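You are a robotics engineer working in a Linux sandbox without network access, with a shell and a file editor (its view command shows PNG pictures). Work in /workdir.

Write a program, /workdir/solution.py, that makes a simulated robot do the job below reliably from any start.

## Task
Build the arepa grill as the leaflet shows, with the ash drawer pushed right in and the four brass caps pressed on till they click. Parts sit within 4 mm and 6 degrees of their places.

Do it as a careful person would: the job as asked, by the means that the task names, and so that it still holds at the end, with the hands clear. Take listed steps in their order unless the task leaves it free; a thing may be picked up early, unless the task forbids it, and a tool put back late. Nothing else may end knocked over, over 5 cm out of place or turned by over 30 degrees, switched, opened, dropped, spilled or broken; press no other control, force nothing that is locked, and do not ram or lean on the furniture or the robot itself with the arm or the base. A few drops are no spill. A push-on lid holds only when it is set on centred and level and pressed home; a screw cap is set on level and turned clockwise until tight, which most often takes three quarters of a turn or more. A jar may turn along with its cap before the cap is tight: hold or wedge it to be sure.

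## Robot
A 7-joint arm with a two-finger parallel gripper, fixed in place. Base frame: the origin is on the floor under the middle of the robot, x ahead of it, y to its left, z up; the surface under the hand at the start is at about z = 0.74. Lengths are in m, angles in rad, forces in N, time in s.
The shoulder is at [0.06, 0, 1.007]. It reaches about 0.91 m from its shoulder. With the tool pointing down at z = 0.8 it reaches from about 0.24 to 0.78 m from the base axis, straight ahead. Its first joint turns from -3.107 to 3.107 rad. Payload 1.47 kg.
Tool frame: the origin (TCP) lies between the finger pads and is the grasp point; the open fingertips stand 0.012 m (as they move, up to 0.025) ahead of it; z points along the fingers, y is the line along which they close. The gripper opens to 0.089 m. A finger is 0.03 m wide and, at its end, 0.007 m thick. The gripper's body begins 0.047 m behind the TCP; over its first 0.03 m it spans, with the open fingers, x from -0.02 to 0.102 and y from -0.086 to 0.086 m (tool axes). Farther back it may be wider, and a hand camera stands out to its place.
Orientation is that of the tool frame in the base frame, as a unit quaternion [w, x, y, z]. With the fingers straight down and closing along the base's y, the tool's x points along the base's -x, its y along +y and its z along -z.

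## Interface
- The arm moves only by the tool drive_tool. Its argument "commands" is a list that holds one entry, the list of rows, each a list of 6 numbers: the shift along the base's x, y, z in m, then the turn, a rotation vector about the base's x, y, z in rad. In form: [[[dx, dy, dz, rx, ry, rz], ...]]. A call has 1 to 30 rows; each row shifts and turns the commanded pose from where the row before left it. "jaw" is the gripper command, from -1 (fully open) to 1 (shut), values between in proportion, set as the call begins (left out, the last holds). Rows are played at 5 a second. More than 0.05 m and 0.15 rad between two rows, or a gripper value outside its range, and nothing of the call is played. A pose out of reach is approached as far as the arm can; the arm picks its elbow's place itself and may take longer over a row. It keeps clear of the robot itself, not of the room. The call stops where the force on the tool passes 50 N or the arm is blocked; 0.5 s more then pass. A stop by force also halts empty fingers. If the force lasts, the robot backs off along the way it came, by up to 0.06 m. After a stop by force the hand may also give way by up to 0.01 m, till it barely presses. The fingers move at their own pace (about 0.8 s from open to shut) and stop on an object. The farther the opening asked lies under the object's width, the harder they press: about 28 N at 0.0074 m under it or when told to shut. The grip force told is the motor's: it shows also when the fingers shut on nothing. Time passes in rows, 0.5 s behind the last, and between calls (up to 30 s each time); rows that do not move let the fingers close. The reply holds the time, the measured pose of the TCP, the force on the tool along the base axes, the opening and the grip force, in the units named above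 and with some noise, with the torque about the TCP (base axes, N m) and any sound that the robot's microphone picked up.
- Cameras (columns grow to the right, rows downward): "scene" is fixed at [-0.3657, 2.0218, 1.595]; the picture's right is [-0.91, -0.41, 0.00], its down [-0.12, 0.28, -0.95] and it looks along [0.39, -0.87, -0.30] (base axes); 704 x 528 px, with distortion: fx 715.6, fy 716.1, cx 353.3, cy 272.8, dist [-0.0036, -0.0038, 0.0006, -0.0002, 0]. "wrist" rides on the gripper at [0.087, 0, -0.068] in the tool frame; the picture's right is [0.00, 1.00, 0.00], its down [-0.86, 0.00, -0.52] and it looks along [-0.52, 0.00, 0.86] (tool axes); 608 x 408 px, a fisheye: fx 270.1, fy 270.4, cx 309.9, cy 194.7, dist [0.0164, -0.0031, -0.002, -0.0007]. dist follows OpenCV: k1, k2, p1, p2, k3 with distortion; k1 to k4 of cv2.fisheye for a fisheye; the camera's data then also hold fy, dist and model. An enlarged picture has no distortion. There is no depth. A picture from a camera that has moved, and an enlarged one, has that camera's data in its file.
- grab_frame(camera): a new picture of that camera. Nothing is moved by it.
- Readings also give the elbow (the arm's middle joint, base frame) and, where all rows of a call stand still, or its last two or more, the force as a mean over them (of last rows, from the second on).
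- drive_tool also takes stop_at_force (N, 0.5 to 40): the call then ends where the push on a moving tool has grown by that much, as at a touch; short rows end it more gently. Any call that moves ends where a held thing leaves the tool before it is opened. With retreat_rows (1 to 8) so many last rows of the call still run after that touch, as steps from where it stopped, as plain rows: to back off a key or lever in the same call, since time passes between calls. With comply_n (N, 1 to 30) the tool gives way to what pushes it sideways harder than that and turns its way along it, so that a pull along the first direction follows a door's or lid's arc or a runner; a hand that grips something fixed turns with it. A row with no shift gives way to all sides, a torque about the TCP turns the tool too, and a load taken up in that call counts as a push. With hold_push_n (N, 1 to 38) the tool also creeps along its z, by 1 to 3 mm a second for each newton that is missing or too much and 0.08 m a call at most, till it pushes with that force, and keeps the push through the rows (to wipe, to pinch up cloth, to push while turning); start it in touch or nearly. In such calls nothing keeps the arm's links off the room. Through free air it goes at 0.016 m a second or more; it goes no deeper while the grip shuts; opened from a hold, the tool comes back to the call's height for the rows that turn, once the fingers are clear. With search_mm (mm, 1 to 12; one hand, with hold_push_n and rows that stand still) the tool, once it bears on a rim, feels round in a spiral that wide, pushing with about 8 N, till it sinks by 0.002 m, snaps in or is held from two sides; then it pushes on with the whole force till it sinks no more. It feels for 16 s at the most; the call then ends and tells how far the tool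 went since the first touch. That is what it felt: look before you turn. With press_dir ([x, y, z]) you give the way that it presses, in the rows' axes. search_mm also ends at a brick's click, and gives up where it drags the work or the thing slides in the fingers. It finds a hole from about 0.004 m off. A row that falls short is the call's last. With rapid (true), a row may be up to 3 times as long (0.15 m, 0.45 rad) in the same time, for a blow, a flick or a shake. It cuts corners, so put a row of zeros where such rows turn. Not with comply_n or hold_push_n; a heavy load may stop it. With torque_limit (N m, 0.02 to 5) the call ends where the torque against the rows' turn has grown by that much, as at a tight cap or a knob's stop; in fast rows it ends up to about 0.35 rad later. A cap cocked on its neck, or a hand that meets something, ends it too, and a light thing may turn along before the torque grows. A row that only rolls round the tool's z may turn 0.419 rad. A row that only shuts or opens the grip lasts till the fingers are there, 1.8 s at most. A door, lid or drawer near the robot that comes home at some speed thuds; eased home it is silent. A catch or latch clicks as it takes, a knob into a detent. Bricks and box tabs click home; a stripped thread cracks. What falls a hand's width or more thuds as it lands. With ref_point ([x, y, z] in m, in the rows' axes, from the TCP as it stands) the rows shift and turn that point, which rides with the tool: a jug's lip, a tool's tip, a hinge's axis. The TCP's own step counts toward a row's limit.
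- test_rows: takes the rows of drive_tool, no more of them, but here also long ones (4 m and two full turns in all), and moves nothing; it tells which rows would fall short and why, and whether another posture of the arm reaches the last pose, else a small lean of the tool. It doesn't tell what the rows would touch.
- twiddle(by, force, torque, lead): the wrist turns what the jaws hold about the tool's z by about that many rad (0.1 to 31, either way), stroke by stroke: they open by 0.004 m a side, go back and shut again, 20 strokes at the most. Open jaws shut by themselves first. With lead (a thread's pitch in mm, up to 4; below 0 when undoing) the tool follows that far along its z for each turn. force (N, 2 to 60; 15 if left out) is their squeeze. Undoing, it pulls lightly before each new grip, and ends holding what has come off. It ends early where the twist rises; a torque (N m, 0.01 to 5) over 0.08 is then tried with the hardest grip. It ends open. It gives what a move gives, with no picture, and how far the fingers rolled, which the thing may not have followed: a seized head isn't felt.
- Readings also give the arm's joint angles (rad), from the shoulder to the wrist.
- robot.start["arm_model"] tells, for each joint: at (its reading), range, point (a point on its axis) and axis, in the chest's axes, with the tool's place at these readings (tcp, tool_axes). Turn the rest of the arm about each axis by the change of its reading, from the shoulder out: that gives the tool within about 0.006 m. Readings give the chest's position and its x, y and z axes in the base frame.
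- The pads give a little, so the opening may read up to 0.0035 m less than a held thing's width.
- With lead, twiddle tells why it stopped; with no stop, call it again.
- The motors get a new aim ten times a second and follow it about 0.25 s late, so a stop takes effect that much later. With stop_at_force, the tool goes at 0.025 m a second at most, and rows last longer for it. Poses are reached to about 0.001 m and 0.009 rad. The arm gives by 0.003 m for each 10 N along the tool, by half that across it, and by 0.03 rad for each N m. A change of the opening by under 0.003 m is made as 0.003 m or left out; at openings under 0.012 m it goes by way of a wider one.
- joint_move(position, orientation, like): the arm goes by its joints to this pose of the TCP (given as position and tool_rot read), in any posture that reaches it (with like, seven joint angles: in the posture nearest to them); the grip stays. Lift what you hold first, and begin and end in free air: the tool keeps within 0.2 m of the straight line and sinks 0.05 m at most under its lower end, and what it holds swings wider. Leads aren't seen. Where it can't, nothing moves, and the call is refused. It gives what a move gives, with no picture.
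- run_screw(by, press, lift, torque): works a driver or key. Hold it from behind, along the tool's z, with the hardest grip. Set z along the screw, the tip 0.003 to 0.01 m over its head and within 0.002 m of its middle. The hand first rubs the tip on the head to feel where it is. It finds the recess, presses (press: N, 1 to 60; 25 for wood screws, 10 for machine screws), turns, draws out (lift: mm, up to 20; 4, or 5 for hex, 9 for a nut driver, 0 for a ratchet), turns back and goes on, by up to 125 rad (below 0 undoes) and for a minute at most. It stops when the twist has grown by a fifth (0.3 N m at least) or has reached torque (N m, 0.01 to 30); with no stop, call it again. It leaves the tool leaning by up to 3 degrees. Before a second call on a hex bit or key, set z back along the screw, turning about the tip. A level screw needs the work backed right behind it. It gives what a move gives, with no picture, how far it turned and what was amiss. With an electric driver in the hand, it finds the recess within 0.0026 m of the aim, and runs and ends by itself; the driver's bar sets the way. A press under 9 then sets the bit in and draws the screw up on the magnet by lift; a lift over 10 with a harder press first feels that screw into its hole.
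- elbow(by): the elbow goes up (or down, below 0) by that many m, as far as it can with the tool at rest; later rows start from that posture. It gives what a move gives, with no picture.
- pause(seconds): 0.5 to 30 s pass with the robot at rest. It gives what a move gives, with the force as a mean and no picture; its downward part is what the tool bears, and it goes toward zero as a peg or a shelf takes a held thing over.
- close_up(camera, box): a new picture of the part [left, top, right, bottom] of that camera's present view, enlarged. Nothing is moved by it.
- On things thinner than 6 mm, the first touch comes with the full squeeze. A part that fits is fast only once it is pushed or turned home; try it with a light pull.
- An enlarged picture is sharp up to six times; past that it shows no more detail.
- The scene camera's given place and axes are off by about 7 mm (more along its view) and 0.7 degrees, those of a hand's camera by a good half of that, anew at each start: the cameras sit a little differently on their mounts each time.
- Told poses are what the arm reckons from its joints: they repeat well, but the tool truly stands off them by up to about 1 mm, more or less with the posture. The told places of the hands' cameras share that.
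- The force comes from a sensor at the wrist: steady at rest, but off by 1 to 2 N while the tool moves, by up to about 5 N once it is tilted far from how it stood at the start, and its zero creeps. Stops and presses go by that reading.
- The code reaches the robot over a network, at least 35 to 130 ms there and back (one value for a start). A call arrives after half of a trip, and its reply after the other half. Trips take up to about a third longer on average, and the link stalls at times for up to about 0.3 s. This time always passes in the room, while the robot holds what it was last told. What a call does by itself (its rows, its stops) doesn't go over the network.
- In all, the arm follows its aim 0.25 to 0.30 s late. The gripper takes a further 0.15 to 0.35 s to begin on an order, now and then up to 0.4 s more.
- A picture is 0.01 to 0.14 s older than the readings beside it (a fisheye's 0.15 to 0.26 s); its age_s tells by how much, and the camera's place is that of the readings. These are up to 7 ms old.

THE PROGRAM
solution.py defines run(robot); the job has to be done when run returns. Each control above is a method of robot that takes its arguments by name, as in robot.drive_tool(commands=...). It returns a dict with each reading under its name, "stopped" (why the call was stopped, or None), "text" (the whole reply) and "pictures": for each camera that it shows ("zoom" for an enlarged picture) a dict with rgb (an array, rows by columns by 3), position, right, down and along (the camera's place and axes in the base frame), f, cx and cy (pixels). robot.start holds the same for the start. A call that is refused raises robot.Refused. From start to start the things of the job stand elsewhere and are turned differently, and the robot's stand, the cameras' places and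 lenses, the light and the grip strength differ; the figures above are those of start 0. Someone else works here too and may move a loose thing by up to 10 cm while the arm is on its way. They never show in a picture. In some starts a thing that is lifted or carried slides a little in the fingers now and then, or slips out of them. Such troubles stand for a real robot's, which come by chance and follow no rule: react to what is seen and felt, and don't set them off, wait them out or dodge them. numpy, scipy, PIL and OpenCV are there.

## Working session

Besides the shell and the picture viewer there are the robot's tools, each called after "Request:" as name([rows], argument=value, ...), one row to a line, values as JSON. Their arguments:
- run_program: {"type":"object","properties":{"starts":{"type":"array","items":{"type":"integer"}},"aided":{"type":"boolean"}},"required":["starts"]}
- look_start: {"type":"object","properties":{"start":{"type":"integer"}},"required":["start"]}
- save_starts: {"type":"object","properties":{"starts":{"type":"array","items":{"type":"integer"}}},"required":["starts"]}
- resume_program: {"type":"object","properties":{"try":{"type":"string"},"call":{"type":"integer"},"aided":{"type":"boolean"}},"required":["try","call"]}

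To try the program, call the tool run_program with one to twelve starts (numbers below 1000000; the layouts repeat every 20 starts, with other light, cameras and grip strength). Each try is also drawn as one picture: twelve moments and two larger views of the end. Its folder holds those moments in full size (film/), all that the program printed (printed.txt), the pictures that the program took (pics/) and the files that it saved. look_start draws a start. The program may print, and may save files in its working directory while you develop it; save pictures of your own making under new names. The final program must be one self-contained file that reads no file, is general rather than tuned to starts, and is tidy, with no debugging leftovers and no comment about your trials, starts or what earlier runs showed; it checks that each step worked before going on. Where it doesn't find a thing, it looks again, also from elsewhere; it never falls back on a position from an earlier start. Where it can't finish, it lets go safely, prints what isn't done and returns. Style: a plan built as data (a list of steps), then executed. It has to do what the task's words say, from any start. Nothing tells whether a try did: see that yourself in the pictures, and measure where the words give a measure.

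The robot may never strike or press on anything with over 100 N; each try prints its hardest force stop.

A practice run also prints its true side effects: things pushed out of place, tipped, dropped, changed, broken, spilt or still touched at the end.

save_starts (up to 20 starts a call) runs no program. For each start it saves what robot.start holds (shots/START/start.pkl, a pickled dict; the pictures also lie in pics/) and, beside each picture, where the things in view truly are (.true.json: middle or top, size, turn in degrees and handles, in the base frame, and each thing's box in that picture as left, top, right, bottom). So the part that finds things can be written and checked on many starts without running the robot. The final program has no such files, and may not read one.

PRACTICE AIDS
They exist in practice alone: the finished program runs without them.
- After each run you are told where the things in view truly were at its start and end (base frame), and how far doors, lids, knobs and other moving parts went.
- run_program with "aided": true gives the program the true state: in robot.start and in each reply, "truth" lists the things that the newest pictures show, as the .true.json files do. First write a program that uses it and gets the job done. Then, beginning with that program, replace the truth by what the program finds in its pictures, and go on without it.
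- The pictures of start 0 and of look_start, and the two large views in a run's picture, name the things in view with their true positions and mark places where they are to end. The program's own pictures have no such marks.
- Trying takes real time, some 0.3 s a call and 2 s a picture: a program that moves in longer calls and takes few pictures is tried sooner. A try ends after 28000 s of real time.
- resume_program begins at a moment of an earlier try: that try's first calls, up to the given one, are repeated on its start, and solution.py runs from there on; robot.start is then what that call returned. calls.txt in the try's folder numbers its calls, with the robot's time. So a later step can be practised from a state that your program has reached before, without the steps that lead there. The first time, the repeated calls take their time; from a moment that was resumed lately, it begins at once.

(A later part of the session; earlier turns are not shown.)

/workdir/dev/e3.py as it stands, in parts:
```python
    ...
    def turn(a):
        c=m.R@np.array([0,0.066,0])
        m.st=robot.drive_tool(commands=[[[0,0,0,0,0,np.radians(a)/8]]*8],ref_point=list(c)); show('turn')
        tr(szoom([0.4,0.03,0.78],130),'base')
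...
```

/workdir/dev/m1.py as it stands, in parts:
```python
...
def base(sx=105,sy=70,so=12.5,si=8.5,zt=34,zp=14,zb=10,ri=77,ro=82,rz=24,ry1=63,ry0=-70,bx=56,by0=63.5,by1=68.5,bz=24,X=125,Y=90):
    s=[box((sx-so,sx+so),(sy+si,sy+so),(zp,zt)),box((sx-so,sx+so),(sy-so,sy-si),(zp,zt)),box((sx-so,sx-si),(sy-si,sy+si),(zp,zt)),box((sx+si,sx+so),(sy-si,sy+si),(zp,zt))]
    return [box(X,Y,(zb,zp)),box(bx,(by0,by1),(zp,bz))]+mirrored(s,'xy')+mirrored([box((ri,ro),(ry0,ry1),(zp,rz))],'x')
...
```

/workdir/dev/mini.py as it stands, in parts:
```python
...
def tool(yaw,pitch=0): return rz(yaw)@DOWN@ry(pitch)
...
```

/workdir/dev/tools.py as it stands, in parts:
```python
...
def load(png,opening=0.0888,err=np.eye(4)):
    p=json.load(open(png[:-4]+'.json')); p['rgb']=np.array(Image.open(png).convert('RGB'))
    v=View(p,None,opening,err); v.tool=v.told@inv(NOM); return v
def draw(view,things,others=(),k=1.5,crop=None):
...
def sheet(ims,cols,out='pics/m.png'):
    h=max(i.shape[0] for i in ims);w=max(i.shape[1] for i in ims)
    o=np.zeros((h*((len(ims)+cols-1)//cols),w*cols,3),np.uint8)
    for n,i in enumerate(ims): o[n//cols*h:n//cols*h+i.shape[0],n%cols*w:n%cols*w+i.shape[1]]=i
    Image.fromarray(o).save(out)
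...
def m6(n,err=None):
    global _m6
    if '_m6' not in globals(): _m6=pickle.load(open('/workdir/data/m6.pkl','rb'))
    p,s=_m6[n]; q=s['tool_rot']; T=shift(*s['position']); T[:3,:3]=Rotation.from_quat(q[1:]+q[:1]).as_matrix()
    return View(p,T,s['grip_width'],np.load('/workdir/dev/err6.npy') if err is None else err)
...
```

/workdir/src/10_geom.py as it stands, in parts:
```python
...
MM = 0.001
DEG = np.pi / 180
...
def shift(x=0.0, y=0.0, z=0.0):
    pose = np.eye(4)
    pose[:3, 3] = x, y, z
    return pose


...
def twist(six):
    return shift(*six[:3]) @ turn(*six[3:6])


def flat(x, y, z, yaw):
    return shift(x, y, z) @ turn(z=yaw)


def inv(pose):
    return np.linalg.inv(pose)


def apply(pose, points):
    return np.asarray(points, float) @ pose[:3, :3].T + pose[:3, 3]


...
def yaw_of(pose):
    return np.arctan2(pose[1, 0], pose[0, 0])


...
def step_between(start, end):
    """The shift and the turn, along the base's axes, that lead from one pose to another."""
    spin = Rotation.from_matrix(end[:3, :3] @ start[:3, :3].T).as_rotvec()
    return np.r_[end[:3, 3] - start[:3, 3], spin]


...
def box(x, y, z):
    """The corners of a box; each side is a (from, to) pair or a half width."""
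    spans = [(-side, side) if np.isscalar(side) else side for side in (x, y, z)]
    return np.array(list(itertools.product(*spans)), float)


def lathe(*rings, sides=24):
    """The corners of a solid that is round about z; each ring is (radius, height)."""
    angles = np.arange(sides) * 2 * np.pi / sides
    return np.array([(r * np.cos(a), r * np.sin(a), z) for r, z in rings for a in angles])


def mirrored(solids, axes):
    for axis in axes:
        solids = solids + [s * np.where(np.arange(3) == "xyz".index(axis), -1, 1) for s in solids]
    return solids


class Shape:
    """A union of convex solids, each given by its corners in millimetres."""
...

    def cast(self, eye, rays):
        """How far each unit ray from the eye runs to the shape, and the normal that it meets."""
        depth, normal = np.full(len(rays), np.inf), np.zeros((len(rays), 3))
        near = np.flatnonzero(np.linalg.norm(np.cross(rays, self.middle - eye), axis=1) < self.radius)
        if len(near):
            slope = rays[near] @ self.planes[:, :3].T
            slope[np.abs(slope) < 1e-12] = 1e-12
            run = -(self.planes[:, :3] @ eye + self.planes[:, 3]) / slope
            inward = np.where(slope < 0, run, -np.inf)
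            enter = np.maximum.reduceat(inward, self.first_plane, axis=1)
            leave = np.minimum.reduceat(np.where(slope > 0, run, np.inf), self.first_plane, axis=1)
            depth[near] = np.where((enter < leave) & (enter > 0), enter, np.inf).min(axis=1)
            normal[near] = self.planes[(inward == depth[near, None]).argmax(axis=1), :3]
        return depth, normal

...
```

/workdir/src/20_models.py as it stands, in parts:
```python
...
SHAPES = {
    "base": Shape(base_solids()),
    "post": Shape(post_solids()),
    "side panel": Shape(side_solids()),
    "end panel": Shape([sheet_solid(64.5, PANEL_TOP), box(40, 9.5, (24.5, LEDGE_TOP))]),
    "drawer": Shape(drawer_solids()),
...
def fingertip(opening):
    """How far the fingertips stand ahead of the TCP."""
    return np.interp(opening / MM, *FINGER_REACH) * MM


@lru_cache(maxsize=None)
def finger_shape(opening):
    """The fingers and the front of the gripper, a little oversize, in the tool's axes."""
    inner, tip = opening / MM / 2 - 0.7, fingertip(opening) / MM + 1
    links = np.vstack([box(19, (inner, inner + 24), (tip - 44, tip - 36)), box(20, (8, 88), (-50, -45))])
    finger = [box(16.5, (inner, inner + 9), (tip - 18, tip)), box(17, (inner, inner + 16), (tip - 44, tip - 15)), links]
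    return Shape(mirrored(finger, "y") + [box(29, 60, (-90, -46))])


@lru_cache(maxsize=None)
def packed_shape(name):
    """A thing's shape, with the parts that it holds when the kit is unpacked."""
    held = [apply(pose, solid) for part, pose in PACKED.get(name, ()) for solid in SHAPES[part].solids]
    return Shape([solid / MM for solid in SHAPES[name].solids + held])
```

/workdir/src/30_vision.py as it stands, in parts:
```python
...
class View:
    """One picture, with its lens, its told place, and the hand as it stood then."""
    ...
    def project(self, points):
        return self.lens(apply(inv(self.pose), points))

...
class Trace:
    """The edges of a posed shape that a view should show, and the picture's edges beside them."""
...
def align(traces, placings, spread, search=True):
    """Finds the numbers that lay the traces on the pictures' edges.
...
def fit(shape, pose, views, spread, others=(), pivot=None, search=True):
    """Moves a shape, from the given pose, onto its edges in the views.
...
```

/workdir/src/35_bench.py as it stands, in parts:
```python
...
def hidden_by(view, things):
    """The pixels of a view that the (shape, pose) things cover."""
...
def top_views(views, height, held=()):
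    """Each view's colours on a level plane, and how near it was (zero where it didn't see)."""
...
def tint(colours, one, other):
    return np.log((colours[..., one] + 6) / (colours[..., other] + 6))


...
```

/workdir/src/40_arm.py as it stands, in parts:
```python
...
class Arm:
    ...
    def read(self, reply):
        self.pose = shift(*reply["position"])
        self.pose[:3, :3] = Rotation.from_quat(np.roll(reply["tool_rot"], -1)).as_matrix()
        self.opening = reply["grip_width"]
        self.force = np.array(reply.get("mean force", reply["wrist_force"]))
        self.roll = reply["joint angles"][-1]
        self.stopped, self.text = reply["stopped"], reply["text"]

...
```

```bash
cd /workdir && python - <<'E'
exec(open('dev/tools.py').read())
for s in (1,0,7):
    st=pickle.load(open(f'shots/{s}/start.pkl','rb')); print(st['position'],st['tool_rot'],st['joint angles'])
print(st['arm_model'])
ims=[]
for s in (0,2,5,7,8,13):
    d=pickle.load(open(f'data/survey{s}.pkl','rb')); vs=[View(p,T,o,np.eye(4)) for p,T,o in d['survey']]
    cs,ns=map(np.array,zip(*top_views(vs,.745)))
    near=ns.max(0)>np.percentile(ns.max(0)[ns.max(0)>0],50)
    C=np.take_along_axis(cs,ns.argmax(0)[None,...,None],0)[0]
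    paint=np.percentile(tint(C,0,1)[near],20)
    rel=[]
    for c,n in zip(cs,ns):
        teal=((n>0)&(tint(c,0,1)<.5*paint)).astype(np.float32)
        L=np.log(c[...,1]+6); w=teal.copy()
        for it in range(3):
            m=cv2.GaussianBlur(L*w,(0,0),24)/(cv2.GaussianBlur(w,(0,0),24)+1e-6); w=teal*(L>m-.15)
        rel.append(cv2.GaussianBlur(L-m,(0,0),1.5))
    R=np.take_along_axis(np.array(rel),ns.argmax(0)[None],0)[0]
    im=cv2.applyColorMap(np.clip((R+.8)*255,0,255).astype(np.uint8),cv2.COLORMAP_JET)[...,::-1].copy()
    im[tint(C,0,1)>.5*paint]//=3
    print(s,paint)
    ims.append(im[20:340,30:650][::-1,::-1])
sheet(ims,3)
E
```

```text
[0.4628, -0.0107, 1.0155] [0.0, -0.001, 1.0, 0.0] [1.464, 1.065, -2.063, 2.079, 0.888, 1.696, 2.351]
[0.4122, 0.3397, 1.0813] [0.0, 0.0, 1.0, 0.0] [0.738, 0.037, 0.03, 1.67, -0.002, 1.435, -2.374]
[0.4444, -0.1298, 1.0398] [-0.001, -0.001, 1.0, 0.0] [-1.782, -0.749, 1.066, 2.046, 0.639, 1.531, 2.253]
{'at': [-1.78198, -0.7491, 1.06709, 2.04483, 0.63931, 1.52978, 2.25305], 'range': [[-3.05433, 3.05433], [-2.02458, 2.05949], [-3.05433, 3.05433], [-0.05236, 3.15905], [-3.05433, 3.05433], [-1.65806, 3.10669], [-3.05433, 3.05433]], 'point': [[0.06, 0.0, 0.0], [0.06, 0.0, 0.0], [0.1018, 0.1951, 0.2146], [0.1429, 0.1673, 0.2318], [0.3965, -0.0709, 0.2796], [0.3965, -0.0709, 0.2796], [0.4444, -0.1297, 0.1825]], 'axis': [[0.0, 0.0, 1.0], [0.9778, -0.2096, 0.0], [0.1427, 0.6658, 0.7323], [0.6064, 0.526, -0.5964], [0.6309, -0.7748, -0.0419], [0.7754, 0.6314, -0.0004], [-0.0009, 0.0005, -1.0]], 'slides': [False, False, False, False, False, False, False], 'tcp': [0.4442, -0.1297, 0.0327], 'tool_axes': [[-1.0, -0.0012, 0.0009], [-0.0012, 1.0, 0.0005], [-0.0009, 0.0005, -1.0]]}
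0 -0.22015959
2 -0.3540383
5 -0.31449202
7 -0.22224338
8 -0.31928328
13 -0.30954418
```

View /workdir/pics/m.png

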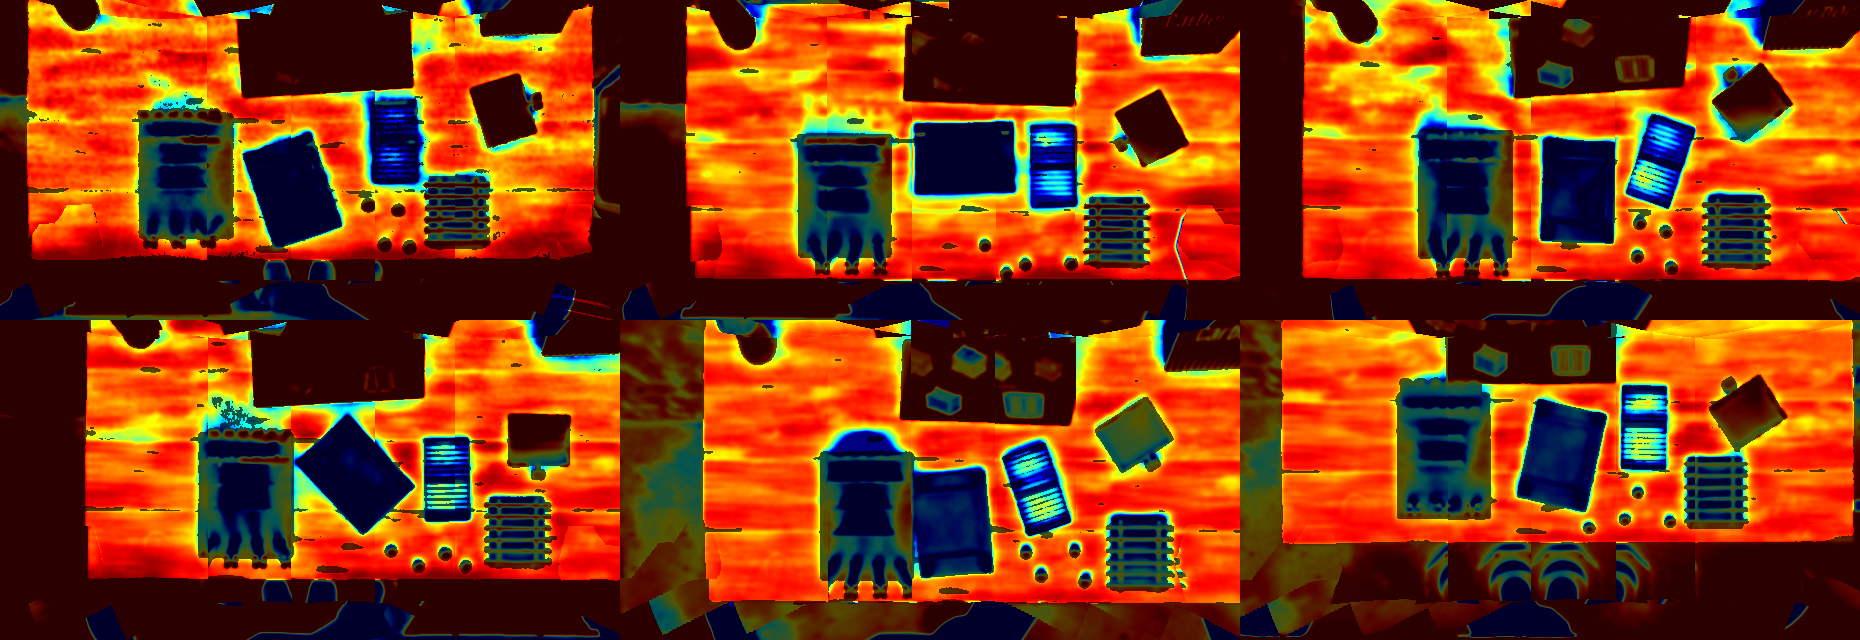

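```bash
cd /workdir && python - <<'E'
exec(open('dev/tools.py').read())
ims=[]
for n in ('pan0.589','pan2','pan3'):
    v=m6(n,np.eye(4)); ims.append((255*(v.rgb/255.)**.6).astype(np.uint8)[:608,:608])
for n in ('held0.589','held0.484','cap3'):
    v=m6(n); im=(255*(v.rgb/255.)**.6).astype(np.uint8).copy()
    h=hidden_by(v,[(finger_shape(round(v.opening,3)),v.tool)])
    cs,_=cv2.findContours(h.astype(np.uint8),cv2.RETR_LIST,cv2.CHAIN_APPROX_NONE); cv2.drawContours(im,cs,-1,(255,255,0),1); ims.append(im)
d=pickle.load(open(f'data/survey5.pkl','rb')); v=View(*d['survey'][1],np.eye(4)); im=(255*(v.rgb/255.)**.6).astype(np.uint8).copy()
h=hidden_by(v,[(finger_shape(round(v.opening,3)),v.tool)])
cs,_=cv2.findContours(h.astype(np.uint8),cv2.RETR_LIST,cv2.CHAIN_APPROX_NONE); cv2.drawContours(im,cs,-1,(255,255,0),1); ims.append(im)
v=m6('cap4',np.eye(4)); ims.append((255*(v.rgb/255.)**.6).astype(np.uint8)[:608,:608])
sheet(ims,4)
E
ls runs/008_start6/film runs/009_start0/film
```

```text
runs/008_start6/film:
00_0s.png
01_12s.png
02_28s.png
03_40s.png
04_52s.png
05_66s.png
06_84s.png
07_99s.png
08_112s.png
09_126s.png
10_140s.png
11_154s.png

runs/009_start0/film:
00_0s.png
01_8s.png
02_8s.png
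03_15s.png
04_15s.png
05_21s.png
06_21s.png
07_27s.png
08_27s.png
09_35s.png
10_35s.png
11_35s.png
```

View /workdir/pics/m.png

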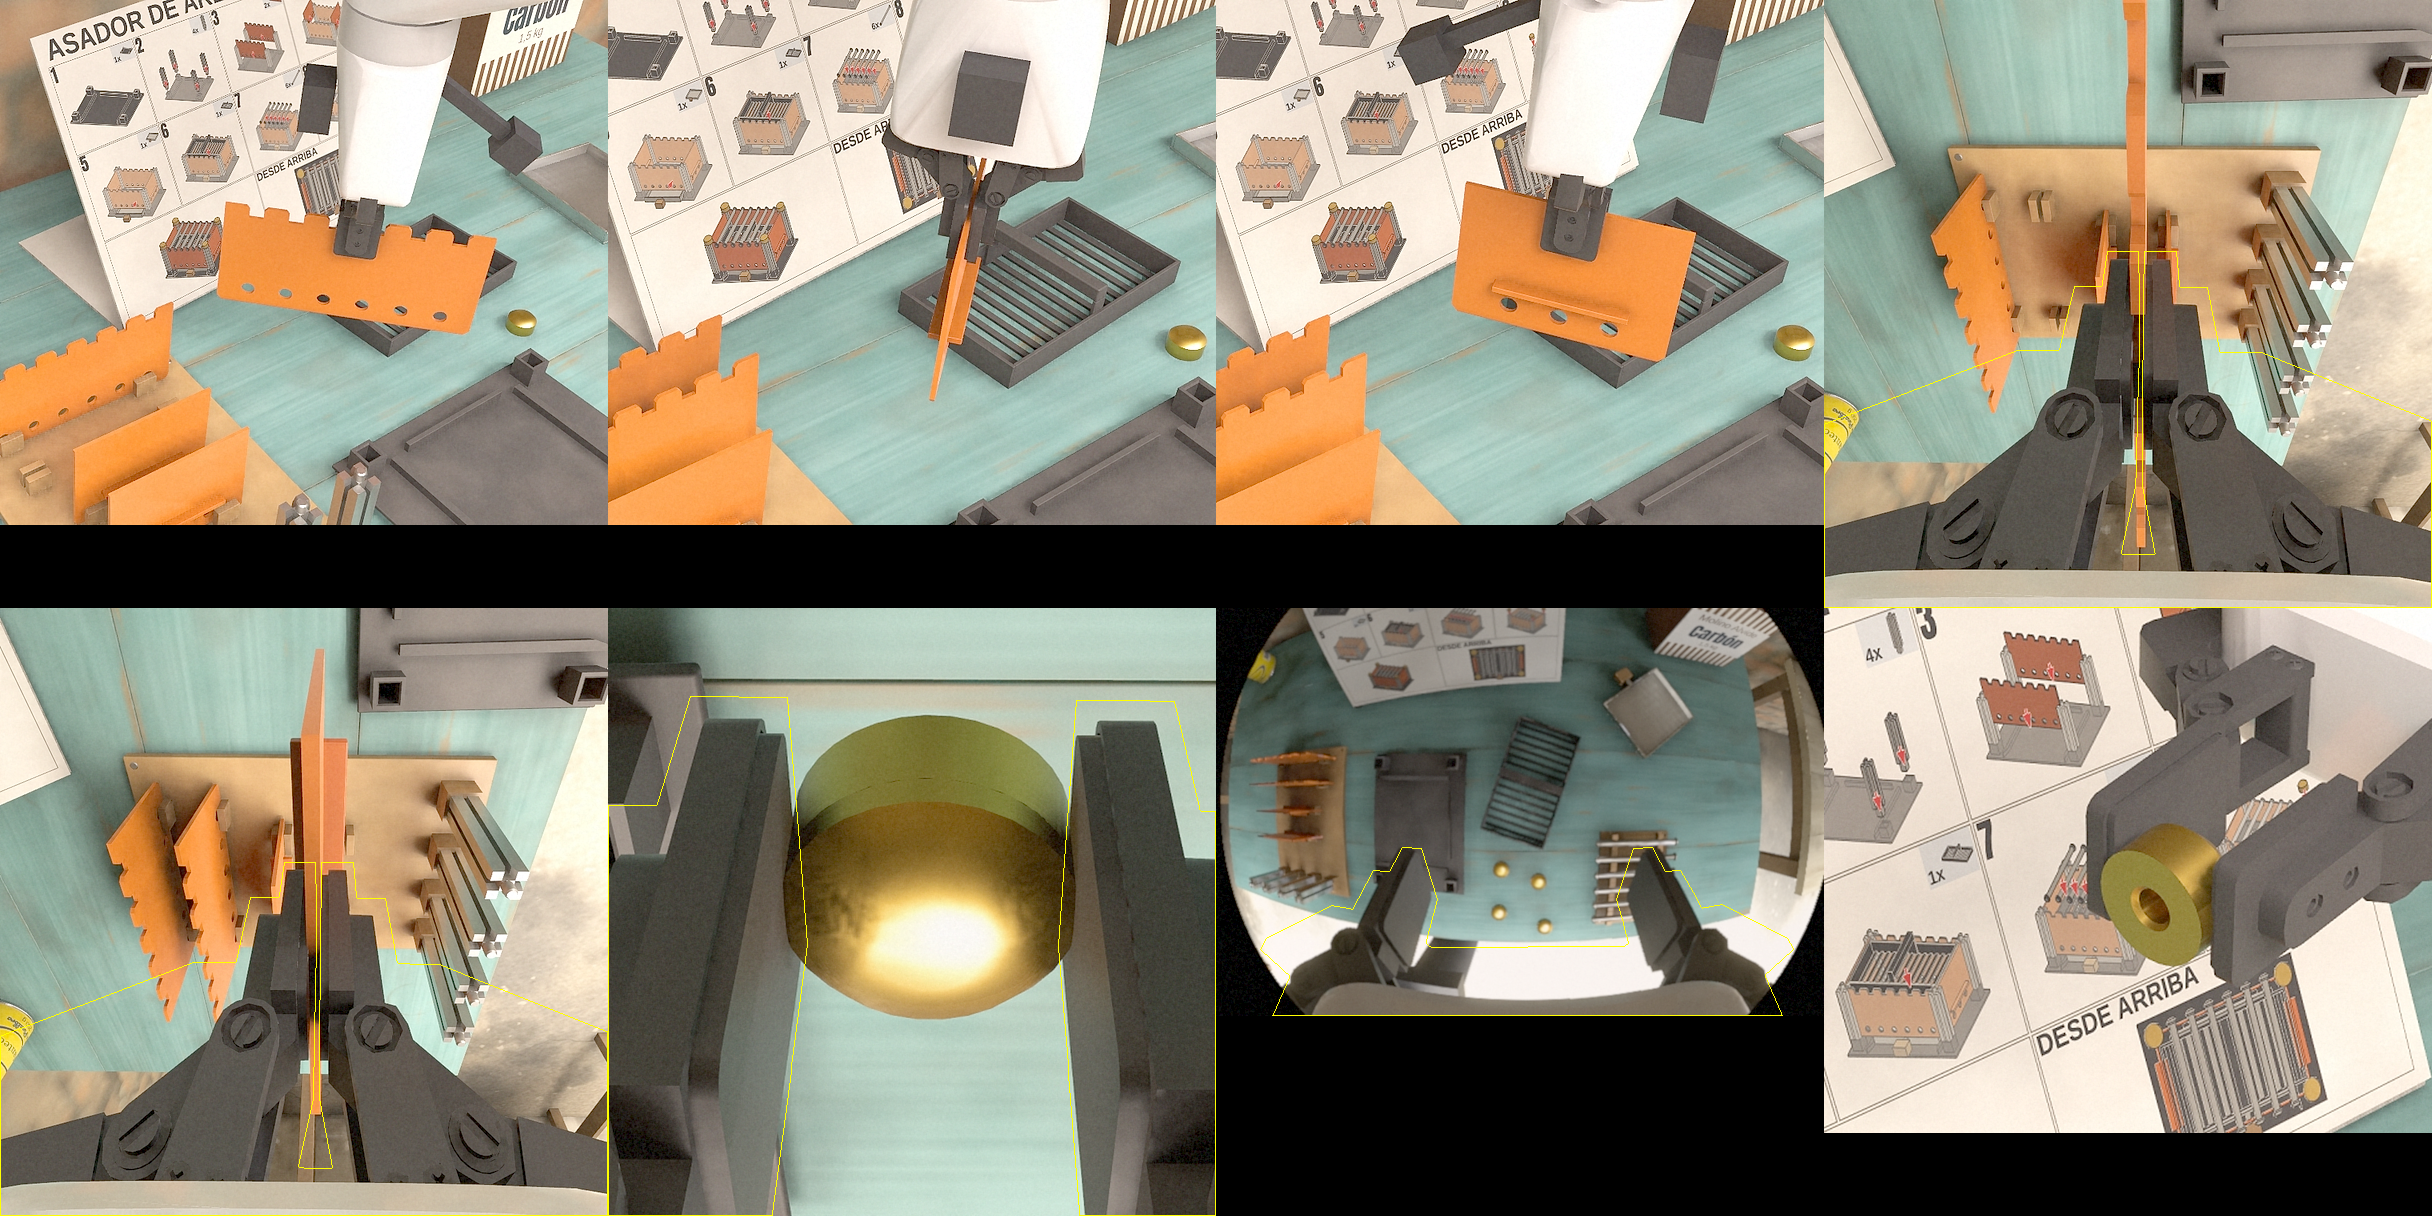

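```bash
cd /workdir && cat > dev/h1.py <<'E'
exec(open('dev/tools.py').read())
def fingers(opening):
    inner, tip = opening / MM / 2 - 0.3, fingertip(opening) / MM + 0.5
    pad = box(15.5, (inner, inner + 7.6), (tip - 38, tip))
    back = box(9.5, (inner + 6, inner + 14), (tip - 50, tip - 13))
    links = np.vstack([box(16, (inner + 5, inner + 21), (tip - 54, tip - 40)), box(17, (10, 62+inner*.55), (-75, -62))])
    return mirrored([pad, back, links], "y")
BODY=[np.vstack([box(21, 60, (-77,-70)), box(38,38,(-160,-150))])]
REST=[box((-62,-40),20,(-130,-82)), box((72,103),13,(-92,-58))]
ims=[]
for n in ('pan0.589','pan2','pan3'):
    v=m6(n,np.eye(4)); nm='side panel' if n=='pan0.589' else 'end panel'
    P=v.tool@turn(x=np.pi)@shift(z=-.09)
    f=fit(SHAPES[nm],P,[v],[.02,.02,.02,0,0,0]); d=f.pose[:3,3]-P[:3,3]; print(d,f.support)
    T=shift(*d)@v.tool
    im=cv2.resize((255*(v.rgb/255.)**.6).astype(np.uint8),None,fx=2,fy=2,interpolation=cv2.INTER_CUBIC)
    for s in fingers(v.opening)+BODY+REST:
        u=(v.project(apply(T,s*MM))*2).astype(np.int32); cv2.polylines(im,[cv2.convexHull(u)],True,(0,200,255),1,cv2.LINE_AA)
    ims.append(im[:640,400:1150])
d=pickle.load(open(f'data/survey5.pkl','rb'))
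for v in (m6('held0.589'),m6('cap3'),View(*d['survey'][1],np.eye(4))):
    im=(255*(v.rgb/255.)**.6).astype(np.uint8).copy()
    h=hidden_by(v,[(Shape(fingers(v.opening)+BODY),v.tool)])
    cs,_=cv2.findContours(h.astype(np.uint8),cv2.RETR_LIST,cv2.CHAIN_APPROX_NONE); cv2.drawContours(im,cs,-1,(255,255,0),1); ims.append(im)
sheet(ims,3)
E
python dev/h1.py
```

```text
[ 0.005  -0.0003 -0.0044] 0.8324812
[0.0009 0.0021 0.002 ] 0.8256127
[ 0.0037 -0.0015 -0.0044] 0.7773864
```

View /workdir/pics/m.png

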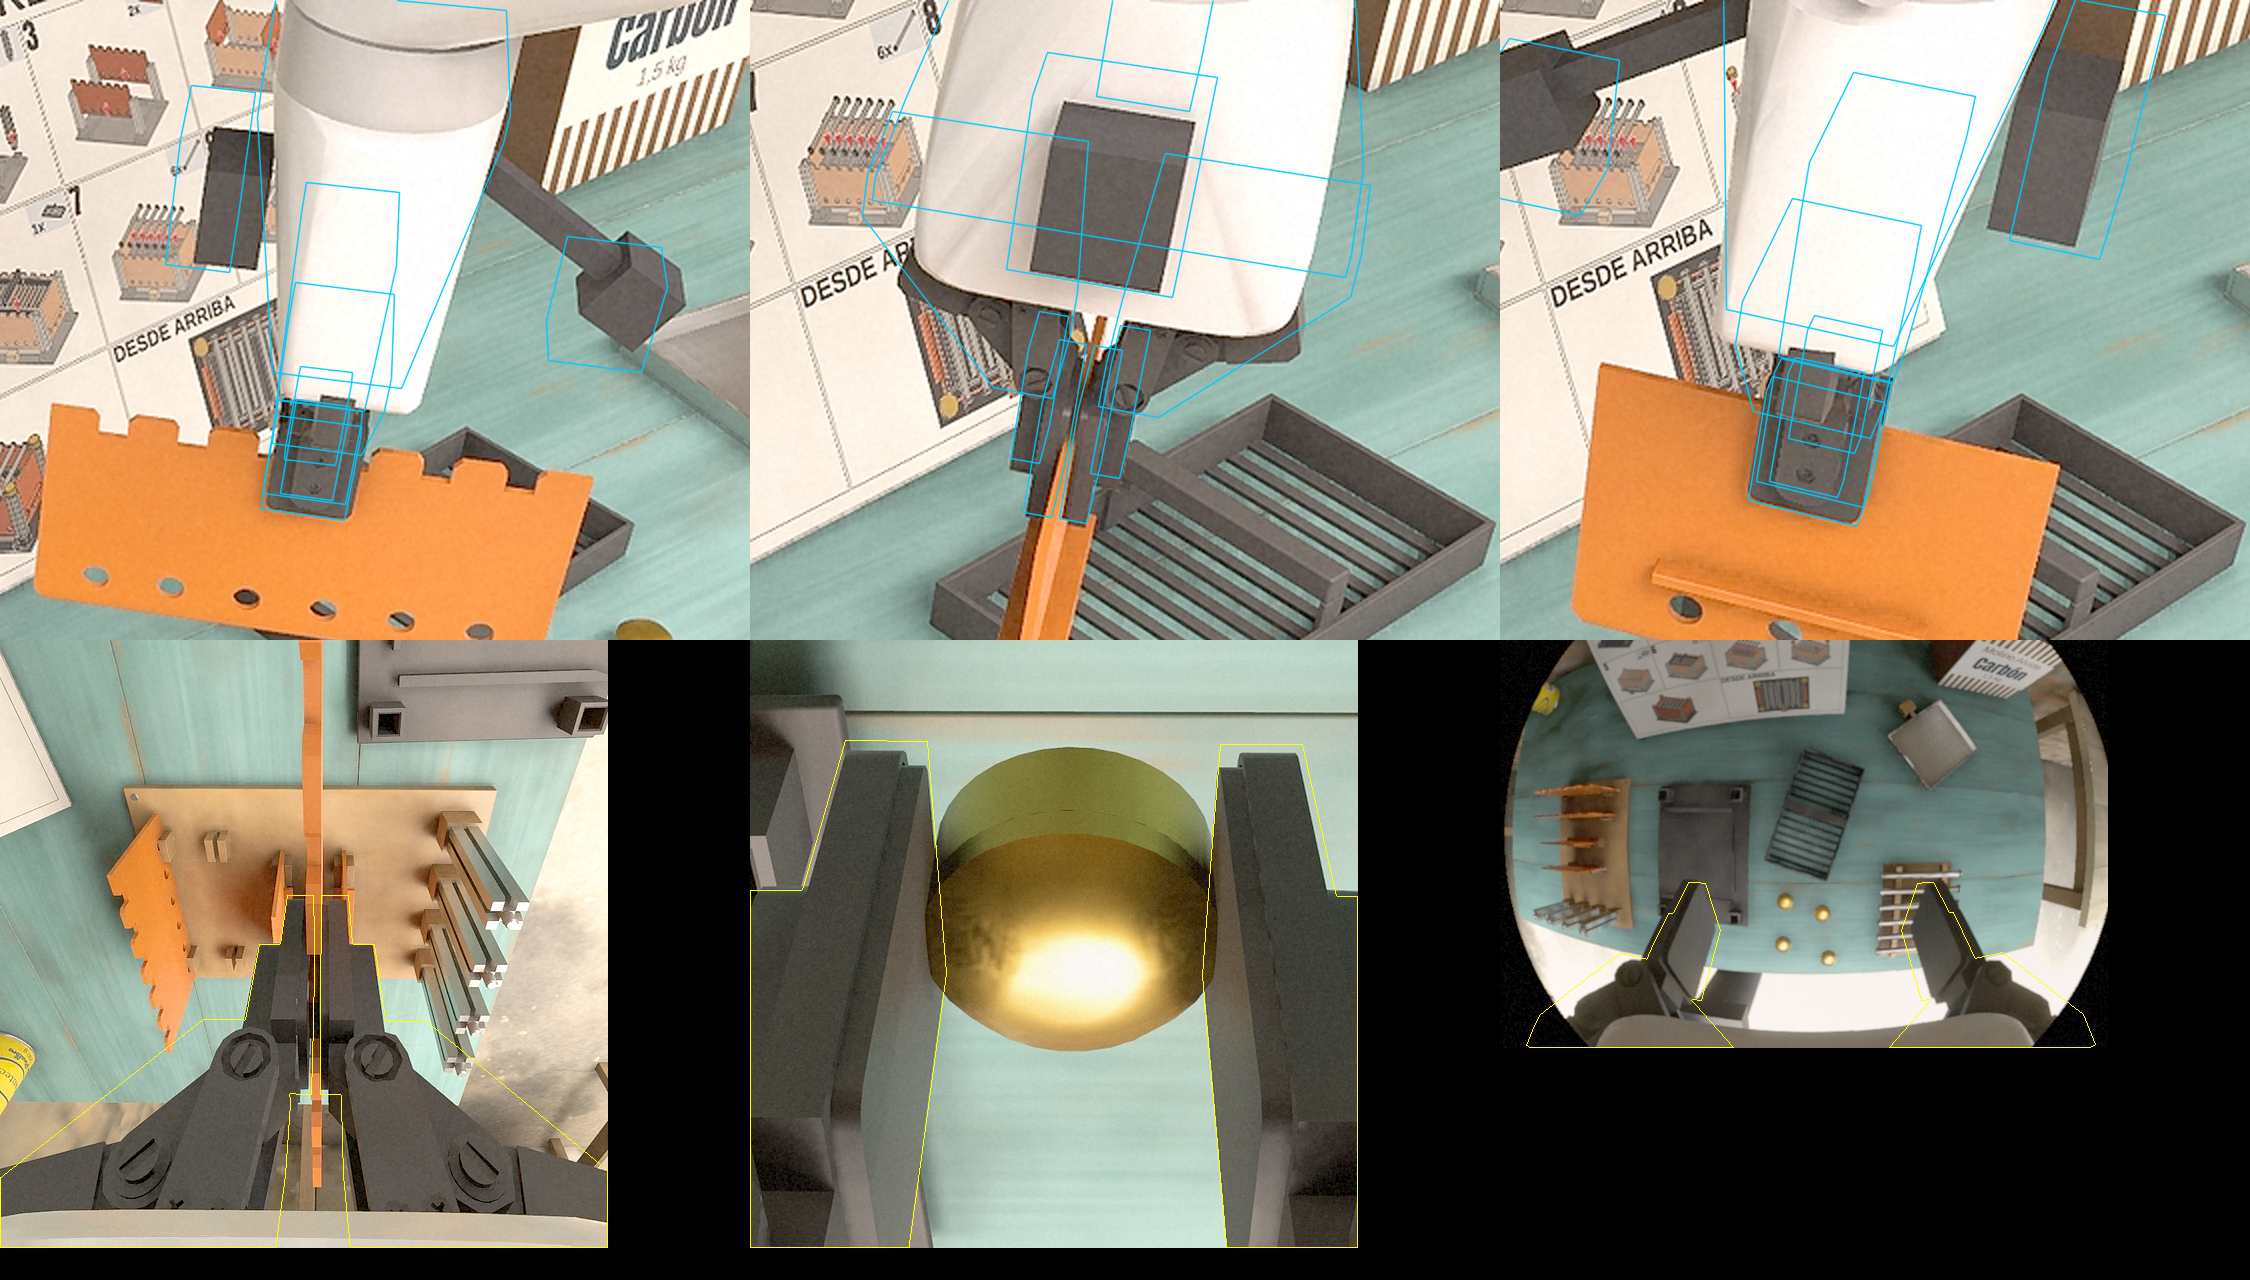

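```bash
cd /workdir && python - <<'E'
import re
s=open('src/20_models.py').read()
a=s.index('@lru_cache(maxsize=None)\ndef finger_shape'); b=s.index('@lru_cache(maxsize=None)\ndef packed_shape')
s=s[:a]+'''@lru_cache(maxsize=None)
def finger_shape(opening):
    """The fingers and the front of the gripper's body, in the tool's axes."""
    inner, tip = opening / MM / 2 - 0.3, fingertip(opening) / MM + 0.5
    pad = box(15.5, (inner, inner + 7.6), (tip - 42, tip))
    back = box(9.5, (inner + 6, inner + 14), (tip - 50, tip - 13))
    links = np.vstack([box(16, (inner + 4, inner + 19), (tip - 54, tip - 42)), box(17, (10, 54 + 0.7 * inner), (-55, -44))])
    return Shape(mirrored([pad, back, links], "y") + [box(21, 55, (-77, -47))])


@lru_cache(maxsize=None)
def hand_points(opening):
    """Points on the surface of the hand, and how much room each one needs, in the tool's axes."""
    rear = Shape([np.vstack([box(21, 55, (-77, -47)), lathe((40, -135))]), lathe((46, -230), (40, -135)),
                  box((-58, -36), 17, (-122, -80)), box((72, 106), 15, (-94, -56))])
    points = np.vstack([finger_shape(opening).skin(4 * MM), rear.skin(8 * MM)])
    return points, np.interp(points[:, 2], [-45 * MM, -15 * MM], [5 * MM, 0])


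'''+s[b:]
open('src/20_models.py','w').write(s)
s=open('src/10_geom.py').read()
s=s.replace('''    def cast(self, eye, rays):''','''    def distance(self, points):
        """About how far each point lies outside the shape; below zero inside it."""
        heights = points @ self.planes[:, :3].T + self.planes[:, 3]
        return np.maximum.reduceat(heights, self.first_plane, axis=1).min(axis=1)

    def skin(self, spacing):
        """Points spread over the shape's surface."""
        points = []
        for solid in self.solids:
            for a, b, c in solid[ConvexHull(solid).simplices]:
                n = int(max(np.linalg.norm([b - a, c - b, a - c], axis=1)) / spacing) + 1
                points += [(i * a + j * b + (n - i - j) * c) / n for i in range(n + 1) for j in range(n + 1 - i)]
        points = np.array(points)
        return points[np.unique(np.floor(points / spacing), axis=0, return_index=True)[1]]

    def cast(self, eye, rays):''')
open('src/10_geom.py','w').write(s)
E
cat > dev/h2.py <<'E'
exec(open('dev/tools.py').read())
import time
t=time.time(); print(len(hand_points(.03)[0]),time.time()-t)
d=pickle.load(open(f'data/survey5.pkl','rb'));ims=[]
for v in (m6('held0.589'),m6('cap3'),View(*d['survey'][1],np.eye(4))):
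    im=(255*(v.rgb/255.)**.6).astype(np.uint8).copy()
    h=hidden_by(v,[(finger_shape(round(v.opening,3)),v.tool)])
    cs,_=cv2.findContours(h.astype(np.uint8),cv2.RETR_LIST,cv2.CHAIN_APPROX_NONE); cv2.drawContours(im,cs,-1,(255,255,0),1); ims.append(im)
sheet(ims,3)
E
python dev/h2.py
cat > dev/t2.py <<'E'
exec(open('dev/tools.py').read())
import time
def calibrate(views, base):
    error=np.eye(4)
    for scale in (1,.3,.3):
        for v in views: v.pose=v.told@error
        traces=[Trace(v,SHAPES['base'],base,()) for v in views]
        n,borne=align(traces,lambda n:[inv(v.told@error@twist(n[:6]))@base@flat(n[6],n[7],0,n[8]) for v in views],
             scale*np.array([3*MM,3*MM,3*MM,.4*DEG,.4*DEG,.4*DEG,2*MM,2*MM,.5*DEG]))
        error=error@twist(n[:6]); base=base@flat(n[6],n[7],0,n[8])
    return error,base,borne.mean()
ims=[]
for s in (0,2,5,7,8,13):
    d=pickle.load(open(f'data/survey{s}.pkl','rb')); vs=[View(p,T,o,np.eye(4)) for p,T,o in d['cal']]
    b=[t for t in d['truth'] if 'base' in t['name']][0]; B=flat(*b['centre'][:2],.74,b['yaw']*DEG)
    t=time.time()
    fs=[fit(SHAPES['base'],B,[v],[5*MM,5*MM,3*MM,0,0,1*DEG]) for v in vs]
    print(s,'raw',[((f.pose[:3,3]-B[:3,3])/MM).round(1).tolist()+[round(float(f.support),2)] for f in fs])
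    e,B2,sup=calibrate(vs,B@flat(.003,-.002,0,.01))
    print('   err',(step_between(np.eye(4),e)*[1e3,1e3,1e3,1/DEG,1/DEG,1/DEG]).round(2),'base',((B2-B)[:3,3]/MM).round(1),round(yaw_of(B2)/DEG-b['yaw'],2),sup,'%.1fs'%(time.time()-t))
    for v in vs: v.pose=v.told@e
    fs=[fit(SHAPES['base'],B2,[v],[2*MM,2*MM,2*MM,0,0,1*DEG]) for v in vs]
    print('   res',[((f.pose[:3,3]-B2[:3,3])/MM).round(1).tolist()+[round(float(f.support),2)] for f in fs])
    if s in (0,8): ims+=[draw(v,[(SHAPES['base'],B2)],k=.8) for v in vs]
sheet(ims,4,'pics/m2.png')
E
python dev/t2.py
```

```text
4272 0.18720054626464844
0 raw [[-0.8, 2.5, -6.8, 0.78], [-2.8, -1.5, -6.8, 0.75], [0.9, -3.5, -6.9, 0.76], [0.6, -1.4, -7.0, 0.77]]
   err [-1.58  2.43 -6.84  0.31  0.14 -0.02] base [ 0.1 -0.5  0. ] -0.2 0.7685463 1.4s
   res [[0.0, 0.1, -0.1, 0.77], [0.2, -0.1, -0.2, 0.76], [-0.0, 0.0, -0.3, 0.76], [-0.2, 0.0, -0.1, 0.77]]
2 raw [[0.5, 8.3, -7.1, 0.86], [-7.1, 1.2, -7.9, 0.82], [0.0, -6.4, -8.2, 0.83], [-2.3, 1.1, -10.4, 0.8]]
   err [  2.21  -2.41 -10.31  -0.    -0.38  -0.07] base [0.2 1.  0. ] 0.13 0.84089625 1.4s
   res [[0.0, -0.0, 0.6, 0.86], [0.1, 0.0, -0.3, 0.82], [-0.0, 0.0, -0.6, 0.84], [-0.1, 0.0, -0.1, 0.84]]
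5 raw [[-1.9, -4.6, 2.4, 0.79], [5.4, -1.5, 2.2, 0.81], [2.0, 5.9, 2.0, 0.8], [3.3, -0.8, 4.6, 0.77]]
   err [-2.58  2.89  4.61 -0.08  0.24 -0.37] base [0.  0.6 0. ] -0.48 0.79714966 1.4s
   res [[0.1, 0.1, 0.0, 0.78], [0.1, -0.1, -0.1, 0.81], [-0.1, 0.0, -0.3, 0.8], [-0.1, -0.0, -0.0, 0.77]]
7 raw [[-1.5, 2.3, -5.4, 0.77], [-2.6, -1.8, -6.0, 0.75], [2.1, -3.0, -5.4, 0.77], [0.5, -1.1, -6.9, 0.76]]
   err [-1.06  0.2  -6.28 -0.06  0.03 -0.52] base [ 0.2 -0.2  0. ] 0.2 0.7648759 1.2s
   res [[0.1, -0.2, 0.2, 0.77], [0.0, 0.2, -0.5, 0.75], [0.1, 0.0, 0.2, 0.77], [-0.2, 0.0, -0.6, 0.76]]
8 raw [[-0.5, -1.7, 4.6, 0.78], [1.7, -3.3, 4.7, 0.76], [2.7, -1.3, 4.8, 0.81], [-1.0, -2.9, 4.4, 0.77]]
   err [-0.18 -2.36  4.26 -0.04 -0.24 -0.18] base [ 1.2 -1.6  0. ] -0.13 0.7835177 1.4s
   res [[-0.1, 0.2, -0.3, 0.78], [0.2, -0.1, -0.2, 0.78], [-0.2, -0.1, 0.0, 0.82], [-0.0, 0.0, 0.1, 0.77]]
13 raw [[2.8, 1.6, -0.6, 0.81], [-2.3, 3.6, -0.3, 0.82], [-4.0, -1.1, -0.3, 0.84], [-1.7, 3.8, -0.9, 0.84]]
   err [ 2.69 -0.77 -1.08  0.06  0.18 -0.11] base [-0.7  0.2  0. ] 0.54 0.837222 1.2s
   res [[0.1, -0.1, -0.1, 0.81], [-0.1, -0.0, 0.2, 0.83], [0.1, 0.2, 0.1, 0.83], [0.1, 0.0, 0.1, 0.84]]
```

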